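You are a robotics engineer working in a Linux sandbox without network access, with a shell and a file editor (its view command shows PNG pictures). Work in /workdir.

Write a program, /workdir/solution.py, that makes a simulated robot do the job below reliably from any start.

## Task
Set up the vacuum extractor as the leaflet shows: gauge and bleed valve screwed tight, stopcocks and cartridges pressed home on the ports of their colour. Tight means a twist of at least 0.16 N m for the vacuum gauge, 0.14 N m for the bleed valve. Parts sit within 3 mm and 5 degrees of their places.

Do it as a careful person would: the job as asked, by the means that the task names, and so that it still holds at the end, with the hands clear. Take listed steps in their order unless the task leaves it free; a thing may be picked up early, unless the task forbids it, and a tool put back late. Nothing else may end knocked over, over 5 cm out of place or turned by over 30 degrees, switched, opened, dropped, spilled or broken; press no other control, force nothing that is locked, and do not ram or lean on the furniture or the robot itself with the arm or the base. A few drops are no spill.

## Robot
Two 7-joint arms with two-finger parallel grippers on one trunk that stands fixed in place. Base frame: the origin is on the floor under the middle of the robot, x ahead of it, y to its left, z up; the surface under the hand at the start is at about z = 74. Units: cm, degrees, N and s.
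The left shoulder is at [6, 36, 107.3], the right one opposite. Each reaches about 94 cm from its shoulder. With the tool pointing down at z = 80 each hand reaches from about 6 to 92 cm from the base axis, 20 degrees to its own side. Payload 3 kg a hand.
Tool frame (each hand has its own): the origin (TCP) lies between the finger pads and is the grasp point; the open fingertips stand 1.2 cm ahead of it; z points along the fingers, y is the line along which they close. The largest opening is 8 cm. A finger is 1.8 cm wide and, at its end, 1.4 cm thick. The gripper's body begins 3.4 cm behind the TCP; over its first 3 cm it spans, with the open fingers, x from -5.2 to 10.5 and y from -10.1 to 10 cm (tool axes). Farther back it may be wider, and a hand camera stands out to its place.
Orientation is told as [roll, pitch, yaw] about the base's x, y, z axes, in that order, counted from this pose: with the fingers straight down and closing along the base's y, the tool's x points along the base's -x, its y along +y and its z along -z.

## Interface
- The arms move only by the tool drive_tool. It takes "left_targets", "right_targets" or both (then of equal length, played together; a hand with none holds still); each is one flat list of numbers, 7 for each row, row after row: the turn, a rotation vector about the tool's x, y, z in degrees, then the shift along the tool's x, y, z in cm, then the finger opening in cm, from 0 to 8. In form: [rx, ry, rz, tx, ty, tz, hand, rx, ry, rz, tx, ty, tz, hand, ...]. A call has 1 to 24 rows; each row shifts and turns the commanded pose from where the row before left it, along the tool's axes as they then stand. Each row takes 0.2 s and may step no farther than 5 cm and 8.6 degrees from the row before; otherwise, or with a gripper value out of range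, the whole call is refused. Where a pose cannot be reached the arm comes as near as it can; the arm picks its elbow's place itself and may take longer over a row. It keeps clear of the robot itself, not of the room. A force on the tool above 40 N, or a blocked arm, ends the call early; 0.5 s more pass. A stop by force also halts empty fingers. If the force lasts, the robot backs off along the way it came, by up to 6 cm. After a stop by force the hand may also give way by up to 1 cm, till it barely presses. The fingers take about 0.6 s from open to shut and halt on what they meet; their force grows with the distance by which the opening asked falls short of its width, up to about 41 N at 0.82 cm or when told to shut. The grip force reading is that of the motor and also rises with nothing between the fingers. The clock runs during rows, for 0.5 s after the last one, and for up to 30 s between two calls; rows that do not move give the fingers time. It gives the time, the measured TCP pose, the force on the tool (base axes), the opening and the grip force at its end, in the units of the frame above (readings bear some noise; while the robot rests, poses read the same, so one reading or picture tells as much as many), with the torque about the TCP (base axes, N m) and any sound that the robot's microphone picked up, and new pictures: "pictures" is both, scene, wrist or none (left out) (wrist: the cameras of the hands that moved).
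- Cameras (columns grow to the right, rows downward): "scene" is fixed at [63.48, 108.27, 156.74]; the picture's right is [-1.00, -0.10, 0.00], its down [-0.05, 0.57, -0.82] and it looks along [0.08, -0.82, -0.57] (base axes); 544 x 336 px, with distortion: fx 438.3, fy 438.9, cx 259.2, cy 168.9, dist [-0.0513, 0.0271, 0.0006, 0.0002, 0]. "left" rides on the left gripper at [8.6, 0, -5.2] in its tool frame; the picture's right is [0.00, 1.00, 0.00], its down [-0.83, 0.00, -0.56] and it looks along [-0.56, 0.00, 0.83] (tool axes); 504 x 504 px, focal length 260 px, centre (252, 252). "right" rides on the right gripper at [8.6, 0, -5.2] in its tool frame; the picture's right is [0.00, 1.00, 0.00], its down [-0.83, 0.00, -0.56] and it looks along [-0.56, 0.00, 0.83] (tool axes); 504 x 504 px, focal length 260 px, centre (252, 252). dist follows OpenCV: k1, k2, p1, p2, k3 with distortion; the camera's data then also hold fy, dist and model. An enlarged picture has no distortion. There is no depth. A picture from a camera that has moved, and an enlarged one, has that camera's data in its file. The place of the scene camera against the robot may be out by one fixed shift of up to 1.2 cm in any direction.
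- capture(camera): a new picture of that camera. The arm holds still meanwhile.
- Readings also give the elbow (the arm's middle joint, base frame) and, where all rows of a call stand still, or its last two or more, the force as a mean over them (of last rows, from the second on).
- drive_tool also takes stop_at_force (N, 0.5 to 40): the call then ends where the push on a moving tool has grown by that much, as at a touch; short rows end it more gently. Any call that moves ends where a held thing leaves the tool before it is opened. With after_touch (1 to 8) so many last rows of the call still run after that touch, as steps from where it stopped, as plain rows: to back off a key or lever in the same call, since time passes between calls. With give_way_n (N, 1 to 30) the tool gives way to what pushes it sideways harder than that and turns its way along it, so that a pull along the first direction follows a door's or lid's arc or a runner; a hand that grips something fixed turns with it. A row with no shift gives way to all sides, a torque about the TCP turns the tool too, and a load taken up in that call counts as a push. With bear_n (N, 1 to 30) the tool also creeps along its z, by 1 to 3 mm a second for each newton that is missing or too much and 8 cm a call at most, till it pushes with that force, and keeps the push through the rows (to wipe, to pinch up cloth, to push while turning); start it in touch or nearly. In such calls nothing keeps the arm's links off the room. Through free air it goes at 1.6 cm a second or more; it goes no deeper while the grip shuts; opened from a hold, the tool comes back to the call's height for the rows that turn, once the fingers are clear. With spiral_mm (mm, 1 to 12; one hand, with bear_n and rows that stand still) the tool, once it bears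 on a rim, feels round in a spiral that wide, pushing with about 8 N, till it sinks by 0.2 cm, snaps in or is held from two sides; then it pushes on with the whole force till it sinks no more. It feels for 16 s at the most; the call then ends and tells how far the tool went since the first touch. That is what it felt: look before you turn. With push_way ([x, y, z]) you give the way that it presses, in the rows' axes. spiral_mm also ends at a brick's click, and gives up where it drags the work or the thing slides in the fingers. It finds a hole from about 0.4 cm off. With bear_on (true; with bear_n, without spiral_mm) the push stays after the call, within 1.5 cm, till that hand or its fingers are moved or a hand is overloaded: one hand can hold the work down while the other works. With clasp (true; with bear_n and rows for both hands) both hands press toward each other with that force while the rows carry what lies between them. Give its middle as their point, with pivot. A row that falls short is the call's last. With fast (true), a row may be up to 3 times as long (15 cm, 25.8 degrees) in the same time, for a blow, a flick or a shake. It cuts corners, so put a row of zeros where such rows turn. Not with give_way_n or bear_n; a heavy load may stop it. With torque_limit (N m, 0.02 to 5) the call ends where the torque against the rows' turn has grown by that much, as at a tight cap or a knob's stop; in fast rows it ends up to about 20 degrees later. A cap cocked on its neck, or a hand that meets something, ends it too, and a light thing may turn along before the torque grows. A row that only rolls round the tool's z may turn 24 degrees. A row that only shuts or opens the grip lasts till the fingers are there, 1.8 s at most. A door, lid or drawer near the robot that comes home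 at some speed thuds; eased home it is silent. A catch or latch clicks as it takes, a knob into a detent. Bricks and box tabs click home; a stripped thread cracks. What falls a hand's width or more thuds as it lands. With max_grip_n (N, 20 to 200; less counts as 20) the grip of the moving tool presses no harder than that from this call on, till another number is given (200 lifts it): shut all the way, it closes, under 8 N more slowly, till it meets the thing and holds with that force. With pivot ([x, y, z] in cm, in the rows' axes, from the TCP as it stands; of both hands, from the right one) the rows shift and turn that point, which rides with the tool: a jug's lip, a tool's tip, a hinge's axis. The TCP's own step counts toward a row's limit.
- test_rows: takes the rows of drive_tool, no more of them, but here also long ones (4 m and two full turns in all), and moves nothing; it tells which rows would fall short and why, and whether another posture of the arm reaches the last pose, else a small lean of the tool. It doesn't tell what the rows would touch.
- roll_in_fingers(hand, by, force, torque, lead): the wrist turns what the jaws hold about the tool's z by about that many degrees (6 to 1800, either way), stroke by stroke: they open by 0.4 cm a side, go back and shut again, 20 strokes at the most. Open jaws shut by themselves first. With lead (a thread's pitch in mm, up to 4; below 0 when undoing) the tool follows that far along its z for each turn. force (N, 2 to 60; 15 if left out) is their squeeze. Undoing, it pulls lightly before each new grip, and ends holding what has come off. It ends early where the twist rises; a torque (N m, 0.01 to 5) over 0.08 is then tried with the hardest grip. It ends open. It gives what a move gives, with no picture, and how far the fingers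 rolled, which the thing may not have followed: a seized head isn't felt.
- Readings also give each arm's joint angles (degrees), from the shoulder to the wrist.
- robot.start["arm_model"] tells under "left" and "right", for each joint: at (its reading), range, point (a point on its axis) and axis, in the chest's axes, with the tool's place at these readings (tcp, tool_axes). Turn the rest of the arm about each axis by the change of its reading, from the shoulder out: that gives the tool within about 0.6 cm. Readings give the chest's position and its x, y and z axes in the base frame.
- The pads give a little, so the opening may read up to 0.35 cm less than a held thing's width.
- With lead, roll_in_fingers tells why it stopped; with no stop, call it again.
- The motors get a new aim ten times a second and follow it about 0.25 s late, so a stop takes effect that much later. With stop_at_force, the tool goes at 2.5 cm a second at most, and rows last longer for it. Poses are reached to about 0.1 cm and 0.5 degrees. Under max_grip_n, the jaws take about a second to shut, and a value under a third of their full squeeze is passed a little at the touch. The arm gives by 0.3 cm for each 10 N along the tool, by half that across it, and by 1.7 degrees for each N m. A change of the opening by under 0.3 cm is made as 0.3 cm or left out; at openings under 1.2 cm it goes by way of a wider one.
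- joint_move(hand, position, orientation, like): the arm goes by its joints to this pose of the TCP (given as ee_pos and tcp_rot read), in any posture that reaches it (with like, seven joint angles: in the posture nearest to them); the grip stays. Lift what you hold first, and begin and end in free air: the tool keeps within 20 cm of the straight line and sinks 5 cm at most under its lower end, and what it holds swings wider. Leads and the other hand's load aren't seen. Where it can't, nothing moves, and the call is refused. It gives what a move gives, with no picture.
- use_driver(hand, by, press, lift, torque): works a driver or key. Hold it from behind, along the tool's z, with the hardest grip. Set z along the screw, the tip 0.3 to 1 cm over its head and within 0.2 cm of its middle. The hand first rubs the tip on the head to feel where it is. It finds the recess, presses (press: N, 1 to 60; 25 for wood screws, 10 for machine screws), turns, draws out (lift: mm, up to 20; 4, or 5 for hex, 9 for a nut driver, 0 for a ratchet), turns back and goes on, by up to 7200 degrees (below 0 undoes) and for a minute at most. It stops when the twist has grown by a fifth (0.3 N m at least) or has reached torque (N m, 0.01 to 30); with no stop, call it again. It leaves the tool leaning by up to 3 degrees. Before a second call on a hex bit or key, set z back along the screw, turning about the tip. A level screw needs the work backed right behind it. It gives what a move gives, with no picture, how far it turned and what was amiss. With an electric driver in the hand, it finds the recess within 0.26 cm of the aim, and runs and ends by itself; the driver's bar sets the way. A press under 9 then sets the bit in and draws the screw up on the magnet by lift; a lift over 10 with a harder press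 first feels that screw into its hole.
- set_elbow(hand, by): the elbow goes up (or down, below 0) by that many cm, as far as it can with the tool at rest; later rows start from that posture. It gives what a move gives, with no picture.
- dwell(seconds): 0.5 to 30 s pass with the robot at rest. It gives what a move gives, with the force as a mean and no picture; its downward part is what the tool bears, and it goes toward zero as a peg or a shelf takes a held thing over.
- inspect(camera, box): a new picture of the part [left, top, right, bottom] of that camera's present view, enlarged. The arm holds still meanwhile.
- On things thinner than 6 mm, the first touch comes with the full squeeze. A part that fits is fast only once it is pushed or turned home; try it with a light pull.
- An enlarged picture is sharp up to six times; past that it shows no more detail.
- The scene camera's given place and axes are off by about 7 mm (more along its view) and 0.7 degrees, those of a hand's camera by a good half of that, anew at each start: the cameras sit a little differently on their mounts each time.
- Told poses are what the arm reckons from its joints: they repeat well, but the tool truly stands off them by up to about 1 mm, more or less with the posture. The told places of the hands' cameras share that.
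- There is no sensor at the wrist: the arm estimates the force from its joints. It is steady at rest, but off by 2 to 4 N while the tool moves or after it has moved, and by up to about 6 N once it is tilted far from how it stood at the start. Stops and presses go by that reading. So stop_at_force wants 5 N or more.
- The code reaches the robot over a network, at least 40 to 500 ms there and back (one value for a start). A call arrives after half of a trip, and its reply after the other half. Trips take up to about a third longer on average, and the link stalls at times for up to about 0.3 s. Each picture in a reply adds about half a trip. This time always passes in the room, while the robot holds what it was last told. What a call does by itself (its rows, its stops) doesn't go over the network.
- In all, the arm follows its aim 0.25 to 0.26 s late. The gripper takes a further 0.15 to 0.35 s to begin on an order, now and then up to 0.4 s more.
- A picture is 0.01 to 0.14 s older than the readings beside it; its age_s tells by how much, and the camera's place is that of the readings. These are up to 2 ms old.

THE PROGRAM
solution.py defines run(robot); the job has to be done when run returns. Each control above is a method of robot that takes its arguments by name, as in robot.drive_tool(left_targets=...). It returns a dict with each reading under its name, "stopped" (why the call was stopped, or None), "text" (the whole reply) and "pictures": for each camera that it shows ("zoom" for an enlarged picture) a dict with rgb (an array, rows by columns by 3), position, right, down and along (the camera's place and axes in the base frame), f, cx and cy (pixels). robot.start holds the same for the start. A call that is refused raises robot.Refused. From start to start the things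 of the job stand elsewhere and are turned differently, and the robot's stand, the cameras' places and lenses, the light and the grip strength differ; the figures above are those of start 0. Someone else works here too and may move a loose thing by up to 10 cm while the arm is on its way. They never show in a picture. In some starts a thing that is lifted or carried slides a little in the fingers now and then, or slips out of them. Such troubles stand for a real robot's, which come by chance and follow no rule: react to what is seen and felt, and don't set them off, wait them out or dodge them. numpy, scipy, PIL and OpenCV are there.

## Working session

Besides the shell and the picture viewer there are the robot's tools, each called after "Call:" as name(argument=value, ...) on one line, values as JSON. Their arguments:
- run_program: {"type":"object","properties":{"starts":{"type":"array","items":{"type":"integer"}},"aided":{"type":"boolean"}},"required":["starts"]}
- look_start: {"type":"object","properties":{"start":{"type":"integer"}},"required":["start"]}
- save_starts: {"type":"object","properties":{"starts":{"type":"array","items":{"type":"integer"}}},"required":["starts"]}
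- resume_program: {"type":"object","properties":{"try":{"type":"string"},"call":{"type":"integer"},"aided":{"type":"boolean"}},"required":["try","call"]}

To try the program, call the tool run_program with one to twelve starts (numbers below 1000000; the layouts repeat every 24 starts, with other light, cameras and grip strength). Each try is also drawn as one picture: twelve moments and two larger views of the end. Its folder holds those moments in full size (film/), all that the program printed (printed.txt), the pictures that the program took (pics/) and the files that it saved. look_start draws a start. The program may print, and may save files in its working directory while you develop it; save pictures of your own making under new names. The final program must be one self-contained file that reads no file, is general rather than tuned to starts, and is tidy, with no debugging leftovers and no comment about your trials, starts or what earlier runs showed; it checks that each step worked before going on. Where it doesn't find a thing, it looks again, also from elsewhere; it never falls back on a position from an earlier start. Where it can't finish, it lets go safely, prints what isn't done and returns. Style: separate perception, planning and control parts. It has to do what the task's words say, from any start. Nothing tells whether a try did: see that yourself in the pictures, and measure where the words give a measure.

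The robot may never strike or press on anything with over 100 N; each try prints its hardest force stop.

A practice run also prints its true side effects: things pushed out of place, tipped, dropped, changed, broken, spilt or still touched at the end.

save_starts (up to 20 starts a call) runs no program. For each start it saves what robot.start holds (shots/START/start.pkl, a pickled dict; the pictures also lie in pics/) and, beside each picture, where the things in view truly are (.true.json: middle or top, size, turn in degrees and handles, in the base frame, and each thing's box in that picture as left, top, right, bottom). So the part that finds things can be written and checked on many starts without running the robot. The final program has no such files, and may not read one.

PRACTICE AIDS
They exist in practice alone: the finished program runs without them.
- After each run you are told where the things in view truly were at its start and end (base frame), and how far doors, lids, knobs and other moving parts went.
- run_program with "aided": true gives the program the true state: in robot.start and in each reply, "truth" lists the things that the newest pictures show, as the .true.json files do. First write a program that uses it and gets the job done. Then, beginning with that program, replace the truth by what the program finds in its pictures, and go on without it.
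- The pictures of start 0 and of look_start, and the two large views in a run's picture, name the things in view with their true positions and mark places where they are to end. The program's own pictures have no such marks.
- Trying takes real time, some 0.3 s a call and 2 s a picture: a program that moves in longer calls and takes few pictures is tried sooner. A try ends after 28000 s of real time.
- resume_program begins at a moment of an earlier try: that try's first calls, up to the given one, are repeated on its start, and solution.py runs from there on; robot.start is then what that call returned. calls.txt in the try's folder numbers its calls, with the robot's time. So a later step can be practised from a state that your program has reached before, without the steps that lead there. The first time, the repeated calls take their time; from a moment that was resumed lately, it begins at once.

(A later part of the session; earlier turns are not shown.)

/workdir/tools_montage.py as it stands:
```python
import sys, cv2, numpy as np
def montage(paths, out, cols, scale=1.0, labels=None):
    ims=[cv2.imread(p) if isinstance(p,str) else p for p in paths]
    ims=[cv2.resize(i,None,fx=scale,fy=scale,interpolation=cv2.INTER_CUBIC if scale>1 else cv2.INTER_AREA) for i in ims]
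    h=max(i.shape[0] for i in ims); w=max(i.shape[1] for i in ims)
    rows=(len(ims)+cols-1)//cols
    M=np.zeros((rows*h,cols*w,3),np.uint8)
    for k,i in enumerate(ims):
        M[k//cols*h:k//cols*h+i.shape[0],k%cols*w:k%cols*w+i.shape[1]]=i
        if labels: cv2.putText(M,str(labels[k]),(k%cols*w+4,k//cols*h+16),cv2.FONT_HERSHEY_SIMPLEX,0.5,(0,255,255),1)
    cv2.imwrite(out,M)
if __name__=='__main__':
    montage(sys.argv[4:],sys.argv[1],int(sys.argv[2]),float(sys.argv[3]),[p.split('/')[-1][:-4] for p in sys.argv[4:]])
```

```bash
cd /workdir && ls && cat src/1_geometry.py
```

```text
body.py
dev.py
fit0.py
lib0.py
m_all.py
m_all2.py
m_hand.py
m_lid.py
m_rack.py
m_side.py
pics
runs
shots
show.py
solution.py
src
start0
t_search.py
tmp
tools_montage.py
truth.py
"""Sets up the vacuum extractor in the leaflet's order.

Steps: tank, rack, four tubes, lid, gauge and bleed valve, stopcocks, cartridges.
Sections: geometry, models, perception, planning, control, job.
Units are cm, degrees, N and N m; a pose is a 4 x 4 matrix in the base frame.
"""
import itertools

import cv2
import numpy as np
from scipy.spatial.transform import Rotation


class Trouble(Exception):
    """A step did not go as it should."""


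# ======================================================================
# Geometry
# ======================================================================

def frame(x=0.0, y=0.0, z=0.0, yaw=0.0):
    pose = turn(0, 0, yaw)
    pose[:3, 3] = x, y, z
    return pose


def turn(rx, ry, rz):
    """The pose of a rotation vector."""
    pose = np.eye(4)
    pose[:3, :3] = Rotation.from_rotvec([rx, ry, rz], degrees=True).as_matrix()
    return pose


def rotvec(pose):
    return Rotation.from_matrix(pose[:3, :3]).as_rotvec(degrees=True)


def inv(pose):
    return np.linalg.inv(pose)


def apply(pose, points):
    return np.asarray(points, float) @ pose[:3, :3].T + pose[:3, 3]


def moved(pose, shift):
    """The pose shifted along the base axes."""
    return frame(*shift) @ pose


def raised(pose, height):
    return moved(pose, (0, 0, height))


def yaw_of(pose):
    return float(np.degrees(np.arctan2(pose[1, 0], pose[0, 0])))


def tilt_of(pose):
    return float(np.degrees(np.arccos(np.clip(pose[2, 2], -1, 1))))


def upright(pose):
    return frame(*pose[:3, 3], yaw_of(pose))


def wrap(angle):
    return (angle + 180) % 360 - 180


def apart(a, b):
    """Distance and angle between two poses."""
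    step = inv(a) @ b
    return float(np.linalg.norm(step[:3, 3])), float(np.linalg.norm(rotvec(step)))


FINGERS_DOWN = np.diag([-1.0, 1.0, -1.0, 1.0])


def tool_at(point, yaw=0.0, pitch=0.0):
    """A tool pose; with a pitch above 0 the fingers lean toward the camera's side."""
    return frame(*point, yaw) @ turn(0, pitch, 0) @ FINGERS_DOWN


# ======================================================================
# Models of the things
# ======================================================================

class Shape:
    """A rigid thing in its own frame: the edges it shows and the room it takes."""

    def __init__(self):
        self.points = np.zeros((0, 3))
        self.tangents = np.zeros((0, 3))
        self.pillars = []
        self.solids = []

    def _edge(self, points, tangents):
        self.points = np.vstack([self.points, points])
        self.tangents = np.vstack([self.tangents, tangents])
        return self

    def ring(self, x, y, z, radius, count=24):
        angle = np.linspace(0, 2 * np.pi, count, endpoint=False)
        cos, sin, zero = np.cos(angle), np.sin(angle), np.zeros(count)
        return self._edge(np.c_[x + radius * cos, y + radius * sin, z + zero], np.c_[-sin, cos, zero])

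    def line(self, start, end, spacing=0.5):
        start, span = np.array(start, float), np.subtract(end, start)
        length = np.linalg.norm(span)
        count = max(2, round(length / spacing))
        share = (np.arange(count)[:, None] + 0.5) / count
        return self._edge(start + share * span, np.tile(span / length, (count, 1)))

    def rectangle(self, half_x, half_y, z, corner=0.2):
        for side in (-1, 1):
            self.line((corner - half_x, side * half_y, z), (half_x - corner, side * half_y, z))
            self.line((side * half_x, corner - half_y, z), (side * half_x, half_y - corner, z), 0.35)
        return self

    def pillar(self, x, y, radius, z0, z1):
        """The outline of an upright cylinder, which depends on where it is seen from."""
        self.pillars.append((x, y, radius, z0, z1))
        return self

    def cylinder(self, x, y, radius, z0, z1, opaque=True):
        self.solids.append((True, np.array([x, y, (z0 + z1) / 2]),
                            np.array([radius, radius, (z1 - z0) / 2]), opaque))
        return self

    def box(self, low, high, opaque=True):
        self.solids.append((False, np.add(low, high) / 2, np.abs(np.subtract(high, low)) / 2, opaque))
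        return self

    def joined(self, parts):
        """A new shape: this one with upright parts, given as (shape, (x, y, z))."""
        whole = Shape()
        for shape, (x, y, z) in [(self, (0, 0, 0)), *parts]:
            whole._edge(shape.points + (x, y, z), shape.tangents)
            whole.pillars += [(px + x, py + y, r, z0 + z, z1 + z) for px, py, r, z0, z1 in shape.pillars]
            whole.solids += [(kind, mid + (x, y, z), half, opaque) for kind, mid, half, opaque in shape.solids]
        return whole

    def edges(self, eye):
        """Points and tangents of the edges that the thing itself does not hide from the eye."""
        seen = Shape()._edge(self.points, self.tangents)
        for x, y, radius, z0, z1 in self.pillars:
            distance = np.hypot(eye[0] - x, eye[1] - y)
            if distance > 1.5 * radius:
                bearing = np.arctan2(eye[1] - y, eye[0] - x)
                for angle in bearing + np.arccos(radius / distance) * np.array([-1, 1]):
                    px, py = x + radius * np.cos(angle), y + radius * np.sin(angle)
                    seen.line((px, py, z0), (px, py, z1), 0.15 if z1 - z0 < 3 else 0.3)
        shown = ~self.hides(seen.points, eye, -0.03)
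        return seen.points[shown], seen.tangents[shown]

    def hides(self, points, eye, margin):
        """Which of the points lie behind the opaque solids, grown by the margin."""
        ray = eye - points
        ray[np.abs(ray) < 1e-9] = 1e-9
        hidden = np.zeros(len(points), bool)
        for is_round, middle, half, opaque in self.solids:
            if not opaque:
                continue
            start, size = points - middle, half + margin
            first, second = (-size - start) / ray, (size - start) / ray
            enter, leave = np.minimum(first, second).max(1), np.maximum(first, second).min(1)
            if is_round:
                a, b = (ray[:, :2] ** 2).sum(1), (ray[:, :2] * start[:, :2]).sum(1)
                root = np.sqrt(np.maximum(b * b - a * ((start[:, :2] ** 2).sum(1) - size[0] ** 2), 0))
                enter, leave = np.maximum(enter, (-b - root) / a), np.minimum(leave, (root - b) / a)
            hidden |= np.maximum(enter, 0) < np.minimum(leave, 1)
        return hidden

    def distance(self, points):
        """The least distance of the points from the solids; below 0 inside them."""
        least = np.inf
        for is_round, middle, half, _ in self.solids:
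            out = np.abs(points - middle) - half
            if is_round:
                out = np.c_[np.linalg.norm((points - middle)[:, :2], axis=1) - half[0], out[:, 2]]
            gap = np.linalg.norm(np.maximum(out, 0), axis=1) + np.minimum(out.max(1), 0)
            least = min(least, gap.min())
        return least

    def skin(self, spacing=0.5):
        """Points spread over the surface of the solids."""
        skin = []
        for is_round, middle, half, _ in self.solids:
            axes = [np.linspace(-h, h, int(np.ceil(2 * h / spacing)) + 1) for h in half]
            grid = np.stack(np.meshgrid(*axes), -1).reshape(-1, 3)
            grid = grid[np.isclose(np.abs(grid), half).any(1)]
            if is_round:
                grid[:, :2] /= np.maximum(np.linalg.norm(grid[:, :2], axis=1) / half[0], 1)[:, None]
            skin.append(middle + grid)
        return np.vstack(skin)


# Long things lie along their own x and face their own -y; z = 0 is their foot.
PORTS = (-6.6, -2.8, 2.8, 6.6)
BOSSES = {"gauge": -10.4, "valve": 10.4}
SLOTS = (-6.75, -2.25, 2.25, 6.75)
COLOURS = ("red", "yellow", "green", "blue")
TANK_RIM = 11.7
TANK_FLOOR = 0.6
RACK_BASE = 0.4
RACK_SHELF = 6.0
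LID_UNDERSIDE = 2.5
LID_TOP = 3.4
SOCKET_TOP = 4.4
BOSS_TOP = 5.2
LUER = 0.75
STEM = 1.05
HEIGHT = {"rack": 10.1, "tube": 9.7, "gauge": 3.9, "valve": 3.7, "stopcock": 3.5, "cartridge": 7.4}
WIDTH = {"rack": 1.4, "tube": 1.6, "gauge": 4.0, "valve": 2.6, "stopcock": 1.2, "cartridge": 1.55}


def tank_shape():
    shape = Shape().rectangle(12.15, 4.16, 11.57)
    for x, y in itertools.product((-1, 1), repeat=2):
        shape.ring(10 * x, 2.8 * y, 0.1, 0.795, 32)
        shape.line((12.1 * x, 4.1 * y, 0.5), (12.1 * x, 4.1 * y, 11), 1.0)
    for side in (-1, 1):
        shape.line((-3, -4.2, 2.25 + 0.67 * side), (3, -4.2, 2.25 + 0.67 * side), 0.4)
        shape.line((3 * side, -4.2, 1.6), (3 * side, -4.2, 2.9), 0.3)
        shape.box((-12.2, 3.7 * side, 0), (12.2, 4.2 * side, TANK_RIM), False)
        shape.box((11.7 * side, -4.2, 0), (12.2 * side, 4.2, TANK_RIM), False)
    return shape.box((-12.2, -4.2, 0), (12.2, 4.2, TANK_FLOOR), False)


def rack_shape():
    shape = Shape().rectangle(11.455, 3.47, 0.34, 0.6).box((-11.45, -3.47, 0), (11.45, 3.47, 0.34))
    for z in (1.79, RACK_SHELF):
        shape.rectangle(9.0, 1.6, z).box((-9, -1.6, z - 0.4), (9, 1.6, z))
        for x in PORTS:
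            shape.ring(x, 0, z, 0.848)
    shape.ring(0, 0, 10.1, 0.55).pillar(0, 0, 0.7, 6.1, 9.9)
    return shape.cylinder(0, 0, 0.7, 0, 10.05)


def lid_shape():
    shape = Shape().rectangle(12.18, 4.195, 3.27).rectangle(12.18, 4.195, 2.55)
    shape.box((-12.18, -4.195, 2.55), (12.18, 4.195, 3.27))
    for x in PORTS:
        shape.ring(x, 0, 3.43, 1.187, 40).ring(x, 0, SOCKET_TOP, 0.652)
        shape.cylinder(x, 0, 0.65, LID_TOP, SOCKET_TOP)
    for x in BOSSES.values():
        shape.ring(x, 0, BOSS_TOP, 1.095, 32).ring(x, 0, BOSS_TOP, 0.62).ring(x, 0, LID_TOP, 1.1, 32)
        shape.pillar(x, 0, 1.095, LID_TOP, BOSS_TOP).cylinder(x, 0, 1.095, LID_TOP - 0.1, BOSS_TOP)
    for x, y in itertools.product((-11.1, 11.1), (-3.15, 3.15)):
        shape.cylinder(x, y, 0.4, 0, LID_UNDERSIDE)
    return shape


def tube_shape():
    shape = Shape().ring(0, 0, 7.34, 0.82, 32).ring(0, 0, 8.94, 0.82, 32).ring(0, 0, 9.66, 0.8)
    shape.pillar(0, 0, 0.82, 7.34, 8.94).pillar(0, 0, 0.8, 0.3, 7.3)
    return shape.cylinder(0, 0, 0.82, 7.34, 8.94).cylinder(0, 0, 0.8, 0, 9.7, False)


def gauge_shape():
    shape = Shape().ring(0, 0, 3.9, 1.8, 64).pillar(0, 0, 1.99, 1.9, 3.75).ring(0, 0, 1.85, 1.98, 48)
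    shape.pillar(0, 0, 0.5, 0.2, STEM).ring(0, 0, 0.17, 0.5)
    return shape.cylinder(0, 0, 1.99, 1.8, 3.85).cylinder(0, 0, 0.75, STEM, 1.8).cylinder(0, 0, 0.5, 0, STEM)


def valve_shape():
    shape = Shape().ring(0, 0, 3.64, 1.25, 48).pillar(0, 0, 1.27, 2.15, 3.55).ring(0, 0, 2.1, 1.25, 32)
    shape.pillar(0, 0, 0.49, 0.2, STEM).ring(0, 0, 0.17, 0.49).ring(0, 0, 1.12, 0.8)
    return shape.cylinder(0, 0, 1.25, 2.05, 3.64).cylinder(0, 0, 0.8, STEM, 2.05).cylinder(0, 0, 0.49, 0, STEM)


def stopcock_shape():
    shape = Shape().ring(0, 0, 3.48, 0.6, 32).ring(0, 0, 3.5, 0.31, 16).ring(0, 0, 0.8, 0.6, 32)
    shape.pillar(0, 0, 0.605, 0.85, 3.4).pillar(0, 0, 0.195, 0.1, 0.7)
    shape.cylinder(0, 0, 0.6, LUER, 3.48).cylinder(0, 0, 0.2, 0, LUER)
    return shape.box((-0.2, -1.4, 0.95), (0.2, -1.0, 2.8)).box((-0.3, -1.0, 1.35), (0.3, -0.5, 2.0))


def cartridge_shape():
    shape = Shape().ring(0, 0, 7.4, 1.03, 40).ring(0, 0, 7.4, 0.63).ring(0, 0, 7.2, 1.03, 32)
    shape.ring(0, 0, 4.82, 0.78, 32).ring(0, 0, 6.6, 0.78, 32).ring(0, 0, 1.1, 0.75)
    shape.pillar(0, 0, 0.78, 4.82, 6.6).pillar(0, 0, 0.75, 1.15, 4.8).pillar(0, 0, 0.195, 0.1, 0.7)
    return shape.cylinder(0, 0, 0.75, 1.1, 7.2).cylinder(0, 0, 1.03, 7.2, 7.4).cylinder(0, 0, 0.2, 0, 1.1)


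def holder_shape(half_x, half_y, height):
    shape = Shape().rectangle(half_x, half_y, height).rectangle(half_x, half_y, 0.02)
    return shape.box((-half_x, -half_y, -0.5), (half_x, half_y, height))


def hand_shape(opening):
    """The gripper in its tool frame."""
    shape = Shape().box((-1.9, -10, -6), (1.9, 10, -3.45)).box((-2.6, -10.2, -12), (2.6, 10.2, -6))
    shape.box((-5.2, -1.7, -8.5), (-2.5, 1.7, -4.5)).box((6.7, -1.5, -8.5), (11.2, 1.5, -3.4), False)
    shape.cylinder(0, 0, 4.6, -24, -11, False)
    for side in (-1, 1):
        for half_x, inner, outer, z0, z1 in ((0.9, 0, 1.42, -0.6, 1.17), (0.95, 0.85, 1.75, -1.1, -0.6),
                                             (1.0, 1.1, 2.15, -1.7, -1.1), (1.05, 1.05, 2.55, -3.45, -1.7)):
            shape.box((-half_x, side * (opening / 2 + inner), z0), (half_x, side * (opening / 2 + outer), z1))
    return shape


SHAPES = {"tank": tank_shape(), "rack": rack_shape(), "lid": lid_shape(), "tube": tube_shape(),
          "gauge": gauge_shape(), "valve": valve_shape(), "stopcock": stopcock_shape(),
          "cartridge": cartridge_shape(),
          "tube holder": holder_shape(8.8, 2.06, 3.42), "fitting holder": holder_shape(4.75, 1.75, 1.65),
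          "stopcock holder": holder_shape(8.22, 1.48, 1.4), "cartridge holder": holder_shape(8.78, 2.03, 3.6)}

# What each holder is delivered with: kind, and the place of its foot.
STOCK = {"tube holder": [("tube", (x, 0, 0.5)) for x in SLOTS],
         "fitting holder": [("gauge", (-3, 0, 0.6)), ("valve", (3, 0, 0.6))],
         "stopcock holder": [("stopcock", (x, 0, 0.63)) for x in SLOTS],
         "cartridge holder": [("cartridge", (x, 0, 0.52)) for x in SLOTS]}
```

```bash
cd /workdir && cat src/2_perception.py && cat dev.py && cat lib0.py && cat truth.py && cat show.py
```

```text
# ======================================================================
# Perception
# ======================================================================

class View:
    """A picture with its camera, and the things known to stand in the way."""

    def __init__(self, picture, correction, screens=()):
        self.rgb = picture["rgb"]
        self.smooth = cv2.GaussianBlur(self.rgb.astype(np.float32), (0, 0), 0.8)
        self.told = camera_pose(picture)
        self.pose = self.told @ correction
        self.focal = picture["f"]
        self.centre = np.array([picture["cx"], picture["cy"]]) - 0.5
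        self.size = np.array(self.rgb.shape[1::-1])
        self.screens = list(screens)
        self._field = None

    @property
    def eye(self):
        return self.pose[:3, 3]

    def project(self, points):
        local = (points - self.eye) @ self.pose[:3, :3]
        return self.centre + self.focal * local[..., :2] / np.maximum(local[..., 2:], 0.1)

    def normals(self, points, tangents):
        along = self.project(points + 0.01 * tangents) - self.project(points)
        along /= np.linalg.norm(along, axis=-1, keepdims=True) + 1e-12
        return np.stack([-along[..., 1], along[..., 0]], -1)

    def scale(self, point):
        """Pixels per cm at a point."""
        return self.focal / max(1.0, (point - self.eye) @ self.pose[:3, 2])

    def shows(self, points):
        pixels = self.project(points)
        shown = ((pixels > 3) & (pixels < self.size - 4)).all(1)
        for shape, pose in self.screens:
            back = inv(pose)
            shown &= ~shape.hides(apply(back, points), apply(back, self.eye), 0.04)
        return shown

    def edges(self, shape, pose):
        """The edge points of a shape that show in this picture, with their tangents."""
        points, tangents = shape.edges(apply(inv(pose), self.eye))
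        points, tangents = apply(pose, points), tangents @ pose[:3, :3].T
        shown = self.shows(points)
        return points[shown], tangents[shown]

    @property
    def field(self):
        """Edge directions as doubled angles; the length saturates at 1 with the contrast."""
        if self._field is None:
            gx, gy = (cv2.Sobel(self.smooth, cv2.CV_32F, *order, scale=1 / 8) for order in ((1, 0), (0, 1)))
            field = np.dstack([(gx * gx - gy * gy).sum(2), (2 * gx * gy).sum(2)])
            power = np.linalg.norm(field, axis=2, keepdims=True)
            self._field = field / (power + max(6.0, 10 * float(np.median(power))))
        return self._field

    def colours(self, points):
        """The colours at those of the points that show."""
        pixels = np.rint(self.project(points[self.shows(points)])).astype(int)
        return self.smooth[pixels[:, 1], pixels[:, 0]]


def camera_pose(picture):
    pose = frame(*picture["position"])
    axes = np.column_stack([picture["right"], picture["down"], picture["along"]])
    pose[:3, :3] = Rotation.from_matrix(axes).as_matrix()
    return pose


def sweep(view, shape, pose, shifts, yaws, step, most=160):
    """How well the picture's edges agree with the shape, for each yaw and level shift of its pose."""
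    origin = pose[:3, 3]
    field = cv2.GaussianBlur(view.field, (0, 0), max(0.5, 0.45 * step * view.scale(origin)))
    axes = view.pose[:3, :3]
    offsets = (np.c_[shifts, np.zeros(len(shifts))] @ axes).astype(np.float32)
    scores = np.zeros((len(yaws), len(shifts)))
    for row, yaw in enumerate(yaws):
        points, tangents = view.edges(shape, frame(*origin, yaw) @ frame(*-origin) @ pose)
        if len(points) < 8:
            continue
        some = np.unique(np.linspace(0, len(points) - 1, most).astype(int))
        points, tangents = points[some], tangents[some]
        nx, ny = view.normals(points, tangents).T
        doubled = np.c_[nx * nx - ny * ny, 2 * nx * ny].astype(np.float32).ravel()
        local = ((points - view.eye) @ axes).astype(np.float32)
        zoom = np.float32(view.focal) / np.maximum(offsets[:, 2:] + local[:, 2], np.float32(0.1))
        u, v = ((offsets[:, k:k + 1] + local[:, k]) * zoom + np.float32(view.centre[k]) for k in (0, 1))
        scores[row] = cv2.remap(field, u, v, cv2.INTER_LINEAR).reshape(len(shifts), -1) @ doubled / len(points)
    return scores


def candidates(view, shape, pose, spans, yaws, step, count=1):
    """The poses that agree best with the picture, within the spans (x, y) and yaws about a pose."""
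    xs, ys = (np.arange(-round(span / step), round(span / step) + 1) * step for span in spans)
    shifts = np.stack(np.meshgrid(xs, ys), -1).reshape(-1, 2)
    yaws = np.asarray(yaws, float)
    scores = sweep(view, shape, pose, shifts, yaws, step)
    origin, found = pose[:3, 3], []
    for _ in range(count):
        row, column = np.unravel_index(scores.argmax(), scores.shape)
        found.append(frame(*origin + np.r_[shifts[column], 0], yaws[row]) @ frame(*-origin) @ pose)
        near = np.linalg.norm(shifts - shifts[column], axis=1) < 2.5 * step
        scores[np.ix_(np.abs(wrap(yaws - yaws[row])) < 10, near)] = -1
    return found


def edge_offsets(view, pixels, normals, reach):
    """Where the picture's edge lies along each normal (pixels), and its contrast."""
    steps = np.arange(-reach - 1, reach + 1.01, 0.5)
    profile = 0
    for side in (-2, 0, 2):
        spots = pixels[:, None] + steps[:, None] * normals[:, None] + side * (normals[:, None, ::-1] * (-1, 1))
        profile = profile + cv2.remap(view.smooth, spots.astype(np.float32), None, cv2.INTER_CUBIC,
                                      borderMode=cv2.BORDER_REPLICATE) / 3
    slope = np.linalg.norm(profile[:, 2:] - profile[:, :-2], axis=2)
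    before, middle, after, steps = slope[:, :-2], slope[:, 1:-1], slope[:, 2:], steps[2:-2]
    merit = np.where((middle >= before) & (middle > after), middle, 0) * np.exp(-(steps / reach) ** 2)
    best = (np.arange(len(pixels)), merit.argmax(1))
    bend = np.minimum(before[best] - 2 * middle[best] + after[best], -1e-6)
    offsets = steps[best[1]] + np.clip(0.25 * (before[best] - after[best]) / bend, -0.5, 0.5)
    return offsets, np.where(merit[best] > 0, middle[best], 0)


def edge_equations(view, shape, pose, reach, frames):
    """Weighted linear equations for the small motions, in the frames, that lay the shape on the picture."""
    points, tangents = view.edges(shape, pose)
    if len(points) == 0:
        return np.zeros((0, 6 * len(frames))), np.zeros(0)
    normals = view.normals(points, tangents)
    offsets, contrast = edge_offsets(view, view.project(points), normals, reach)
    weight = np.sqrt(np.clip((contrast - 1.5) / 8, 0, 1) / (1 + (offsets / max(0.6, reach / 4)) ** 2))
    local = (points - view.eye) @ view.pose[:3, :3]
    pull = np.c_[normals, -(normals * local[:, :2]).sum(1) / local[:, 2]] * (view.focal / local[:, 2:])
    pull = pull @ view.pose[:3, :3].T
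    columns = []
    for about in frames:
        columns += [pull @ about[:3, :3], np.cross(points - about[:3, 3], pull) @ about[:3, :3] * np.pi / 180]
    weight /= EDGE_NOISE
    return np.hstack(columns) * weight[:, None], offsets * weight


def twist(motion):
    return frame(*motion[:3]) @ turn(*motion[3:])


# The error of one edge point in pixels, allowing for neighbours that err alike.
EDGE_NOISE = 2.5
# How far a pose is trusted: along x, y, z and about x, y, z.
STANDING = (3, 3, 0.04, 0.05, 0.05, 20)
FREE = (3, 3, 1, 3, 3, 20)


def fit(views, shape, guess, trust, slack=0.25, about=None):
    """The pose that lays the shape's edges on the pictures', from a guess that is off by up to the slack."""
    about = upright(guess) if about is None else about
    prior = np.diag(1 / np.array(trust, float))
    motion, pose = np.zeros(6), guess
    for share in (1, 1, 0.6, 0.6, 0.3, 0.3, 0.15, 0.1, 0, 0):
        blocks = [edge_equations(view, shape, pose, max(2.5, share * slack * view.scale(pose[:3, 3])),
                                 [about @ frame(*motion[:3])]) for view in views]
        matrix = np.vstack([block[0] for block in blocks] + [prior])
        wanted = np.concatenate([block[1] for block in blocks] + [-prior @ motion])
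        motion = motion + np.linalg.lstsq(matrix, wanted, rcond=None)[0]
        pose = about @ twist(motion) @ inv(about) @ guess
    return pose


def agreement(views, shape, pose):
    """The share, roughly, of the shape's edges that the pictures bear out."""
    marks = []
    for view in views:
        points, tangents = view.edges(shape, pose)
        if len(points):
            normals, pixels = view.normals(points, tangents), view.project(points)
            doubled = np.c_[normals[:, 0] ** 2 - normals[:, 1] ** 2, 2 * normals.prod(1)]
            seen = cv2.remap(view.field, pixels[None].astype(np.float32), None, cv2.INTER_LINEAR)[0]
            marks.append((seen * doubled).sum(1))
    count = sum(map(len, marks))
    return float(np.concatenate(marks).sum() / max(count, 30)) if count else 0.0


def search_bench(view, shape, middle, spans, yaws):
    """Where on the bench a standing thing shows best: (agreement, pose), the best first."""
    found = []
    for rough in candidates(view, shape, frame(*middle), spans, yaws, 0.55, 12):
        near = candidates(view, shape, rough, (0.6, 0.6), np.arange(-4, 4.1, 1.33), 0.15)[0]
        pose = fit([view], shape, near, (3, 3, 0.2, 0.2, 0.2, 20), 0.3)
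        found.append((agreement([view], shape, pose), pose))
    return sorted(found, key=lambda entry: -entry[0])


def calibrate(groups, shape, poses):
    """The correction of a hand camera's mount, from groups of views of one standing thing.

    The views of a group differ only by a turn of the wrist. The poses are the thing's as each
    view shows it by the told mount. Gives the correction and the thing's pose.
    """
    views = [view for group in groups for view in group]
    seen = [inv(view.told) @ pose for view, pose in zip(views, poses)]
    corners = np.array(list(itertools.product((-8, 8), (-3, 3), (0, 6))), float)
    start = frame(*np.mean([pose[:3, 3] for pose in poses], 0), yaw_of(poses[0]))
    trust = np.r_[[0.6] * 3, [0.6] * 3, 5, 5, 0.3, 0.1, 0.1, 20, ([0.04] * 3 + [0.06] * 3) * len(groups)]
    values = np.zeros(len(trust))
    for reach in (None, None, 8, 5, 4, 3, 2.5, 2.5, 2.5):
        correction, pose = twist(values[:6]), start @ twist(values[6:12])
        matrix, wanted = [np.diag(1 / trust)], [-values / trust]
        for index, group in enumerate(groups):
            columns = np.r_[:12, 12 + 6 * index:18 + 6 * index]
            there = pose @ twist(values[columns[12:]])
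            for view in group:
                view.pose = view.told @ correction
                frames = [view.pose, there, there]
                if reach is None:
                    shown = apply(view.pose @ seen[views.index(view)], corners)
                    block, error = point_equations(apply(there, corners), shown, frames)
                else:
                    block, error = edge_equations(view, shape, there, reach, frames)
                rows = np.zeros((len(error), len(values)))
                rows[:, columns] = block * np.repeat([-1, 1, 1], 6)
                matrix.append(rows)
                wanted.append(error)
        values = values + np.linalg.lstsq(np.vstack(matrix), np.concatenate(wanted), rcond=None)[0]
    return twist(values[:6]), start @ twist(values[6:12])


def point_equations(points, targets, frames):
    """Linear equations for the small motions, in the frames, that bring points onto targets."""
    pull, spots = np.tile(np.eye(3), (len(points), 1)) / 0.15, np.repeat(points, 3, 0)
    columns = []
    for about in frames:
        columns += [pull @ about[:3, :3], np.cross(spots - about[:3, 3], pull) @ about[:3, :3] * np.pi / 180]
    return np.hstack(columns), (targets - points).ravel() / 0.15


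HUES = {"red": 2, "yellow": 46, "green": 145, "blue": 225}


def colour_name(colours):
    """The name of the strong colour that most of the samples have, or None."""
    if len(colours) == 0:
        return None
    hsv = cv2.cvtColor(np.float32(colours)[None] / 255, cv2.COLOR_RGB2HSV)[0]
    strong = (hsv[:, 1] > 0.42) & (hsv[:, 2] > 0.1)
    votes = {name: np.mean(strong & (np.abs(wrap(hsv[:, 0] - hue)) < 25)) for name, hue in HUES.items()}
    name = max(votes, key=votes.get)
    return name if votes[name] > 0.4 else None


def ring_colour(view, pose, x, z, radius):
    return colour_name(view.colours(apply(pose, Shape().ring(x, 0, z, radius).points)))
"""helpers for offline work: from dev import *"""
import glob,pickle,time
_src=''.join(open(f).read() for f in sorted(glob.glob('/workdir/src/[1-5]_*.py')))
exec(compile(_src,'solution','exec'))
from tools_montage import montage
from truth import layout
def overlay(view,items,gain=1.3,r=14):
    im=cv2.convertScaleAbs(view.rgb[...,::-1],alpha=gain)
    for shape,pose in items:
        for u in view.project(view.edges(shape,pose)[0]): cv2.circle(im,tuple((u*16).astype(int)),r,(255,0,255),-1,cv2.LINE_AA,4)
    return im
import numpy as np, cv2, pickle
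from scipy.spatial.transform import Rotation as Rot
R0=np.diag([-1.,1.,-1.])
def rpy(a): return Rot.from_euler('xyz',a,degrees=True).as_matrix()@R0
def to_rpy(R): return Rot.from_matrix(R@R0).as_euler('xyz',degrees=True)
CAM=np.array([8.6,0,-5.2])
class Bot:
    def __init__(s,robot):
        s.r=robot; s.last=dict(robot.start); s.open={h:robot.start[h+'_opening'] for h in('left','right')}; s.log=[]
    def upd(s,r): s.last.update(r); return r
    def pose(s,h): return np.array(s.last[h+'_ee_pos']),rpy(s.last[h+'_tcp_rot'])
    def say(s,h,tag=''):
        l=s.last; print(tag,'t',l['time'],l[h+'_ee_pos'],l[h+'_tcp_rot'],'F',l[h+'_ft_force'],'T',l[h+'_wrist_torque'],'o',l[h+'_opening'],l[h+'_finger_force'],l['stopped'])
    def go(s,h,p=None,R=None,o=None,step=3.0,**kw):
        p0,Ra=s.pose(h); p=p0 if p is None else np.array(p,float); R=Ra if R is None else R
        if o is not None: s.open[h]=o
        rv=Rot.from_matrix(Ra.T@R).as_rotvec()
        n=int(max(1,np.ceil(np.linalg.norm(p-p0)/step),np.ceil(np.degrees(np.linalg.norm(rv))/8)))
        rows=[]
        for i in range(n):
            Ri=Ra@Rot.from_rotvec(rv*i/n).as_matrix()
            rows.append(list(np.degrees(rv)/n)+list(Ri.T@(p-p0)/n)+[s.open[h]])
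        for i in range(0,n,24):
            r=s.upd(s.r.drive_tool(**{h+'_targets':[float(x) for row in rows[i:i+24] for x in row]},**kw))
            if r['stopped']: break
        return r
    def grip(s,h,o,**kw):
        s.open[h]=o
        return s.upd(s.r.drive_tool(**{h+'_targets':[0,0,0,0,0,0,o]},**kw))
    def cam(s,h):
        p,R=s.pose(h)
        return p+R@CAM, np.array([R@[0,1,0],R@[-0.8279,0,-0.561],R@[-0.561,0,0.8279]])
    def shot(s,h,P=None,size=None,tag=''):
        if P is None: box=[0,0,504,504]
        else:
            c,A=s.cam(h); q=A@(np.array(P)-c); u=252+260*q[:2]/q[2]; w=min(252,max(42,260*size/2/q[2]))
            u=np.clip(u,w,504-w); box=[int(u[0]-w),int(u[1]-w),int(u[0]+w),int(u[1]+w)]
        r=s.r.inspect(camera=h,box=box) if P is not None else s.r.capture(camera=h)
        pic=dict(r['pictures']['zoom' if P is not None else h]); pic.update(tag=tag,hand=h,pose=s.pose(h),truth=r.get('truth'),opening=s.last[h+'_opening'])
        s.log.append(pic); return pic
    def save(s): pickle.dump(s.log,open('log.pkl','wb'))
def aim(P,yaw,pitch,dist):
    R=rpy([0,pitch,yaw]); al=R@[-0.561,0,0.8279]
    return np.array(P)-al*dist-R@CAM,R
import json,pickle,numpy as np
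def things(s):
    T={}
    for c in ['scene','left','right']:
        for t in json.load(open(f'/workdir/shots/{s}/pics/000_{c}.true.json'))['things']:
            T.setdefault(t['name'],{})[tuple(t['centre'])]=t
    return {k:list(v.values()) for k,v in T.items()}
def at(t,x,y=0):
    a=np.radians(t['yaw']); return np.array(t['centre'][:2])+x*np.array([np.cos(a),np.sin(a)])+y*np.array([-np.sin(a),np.cos(a)])
def layout(s):
    T=things(s); g=lambda n:T[n][0]
    P=lambda p,t:(float(p[0]),float(p[1]),t['yaw'])
    tb=T['collection tube']
    return dict(tank=P(at(g('extractor tank'),0),g('extractor tank')),rack=P(at(g('collection rack'),0),g('collection rack')),lid=P(at(g('extractor lid'),0),g('extractor lid')),
      tubes=P(np.mean([at(t,0) for t in tb],0),tb[0]),fittings=P(at(g('vacuum gauge'),3),g('vacuum gauge')),
      stopcocks=P(np.mean([at(g(c+' stopcock'),0,.4) for c in('red','green','blue','yellow')],0),g('red stopcock')),
      cartridges=P((at(g('green extraction cartridge'),0)+at(g('yellow extraction cartridge'),0))/2,g('red extraction cartridge')))
import sys,pickle,cv2,re
from tools_montage import montage
run,pat,cols,scale=sys.argv[1],sys.argv[2],int(sys.argv[3]),float(sys.argv[4])
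L=pickle.load(open(run+'/log.pkl','rb'))
S=[(i,p) for i,p in enumerate(L) if re.search(pat,f"{i}:{p['tag']}")]
montage([cv2.convertScaleAbs(p['rgb'][...,::-1],alpha=1.4) for i,p in S],'tmp/m.png',cols,scale,[f"{i}:{p['tag']}" for i,p in S])
```

```bash
cd /workdir && ls runs && ls start0/pics
```

```text
003_start0
004_start0
005_start0
006_start0
007_start0
008_start0
009_start1
009_start10
009_start13
009_start15
009_start21
009_start3
009_start6
009_start9
000_left.json
000_left.png
000_right.json
000_right.png
000_scene.json
000_scene.png
```

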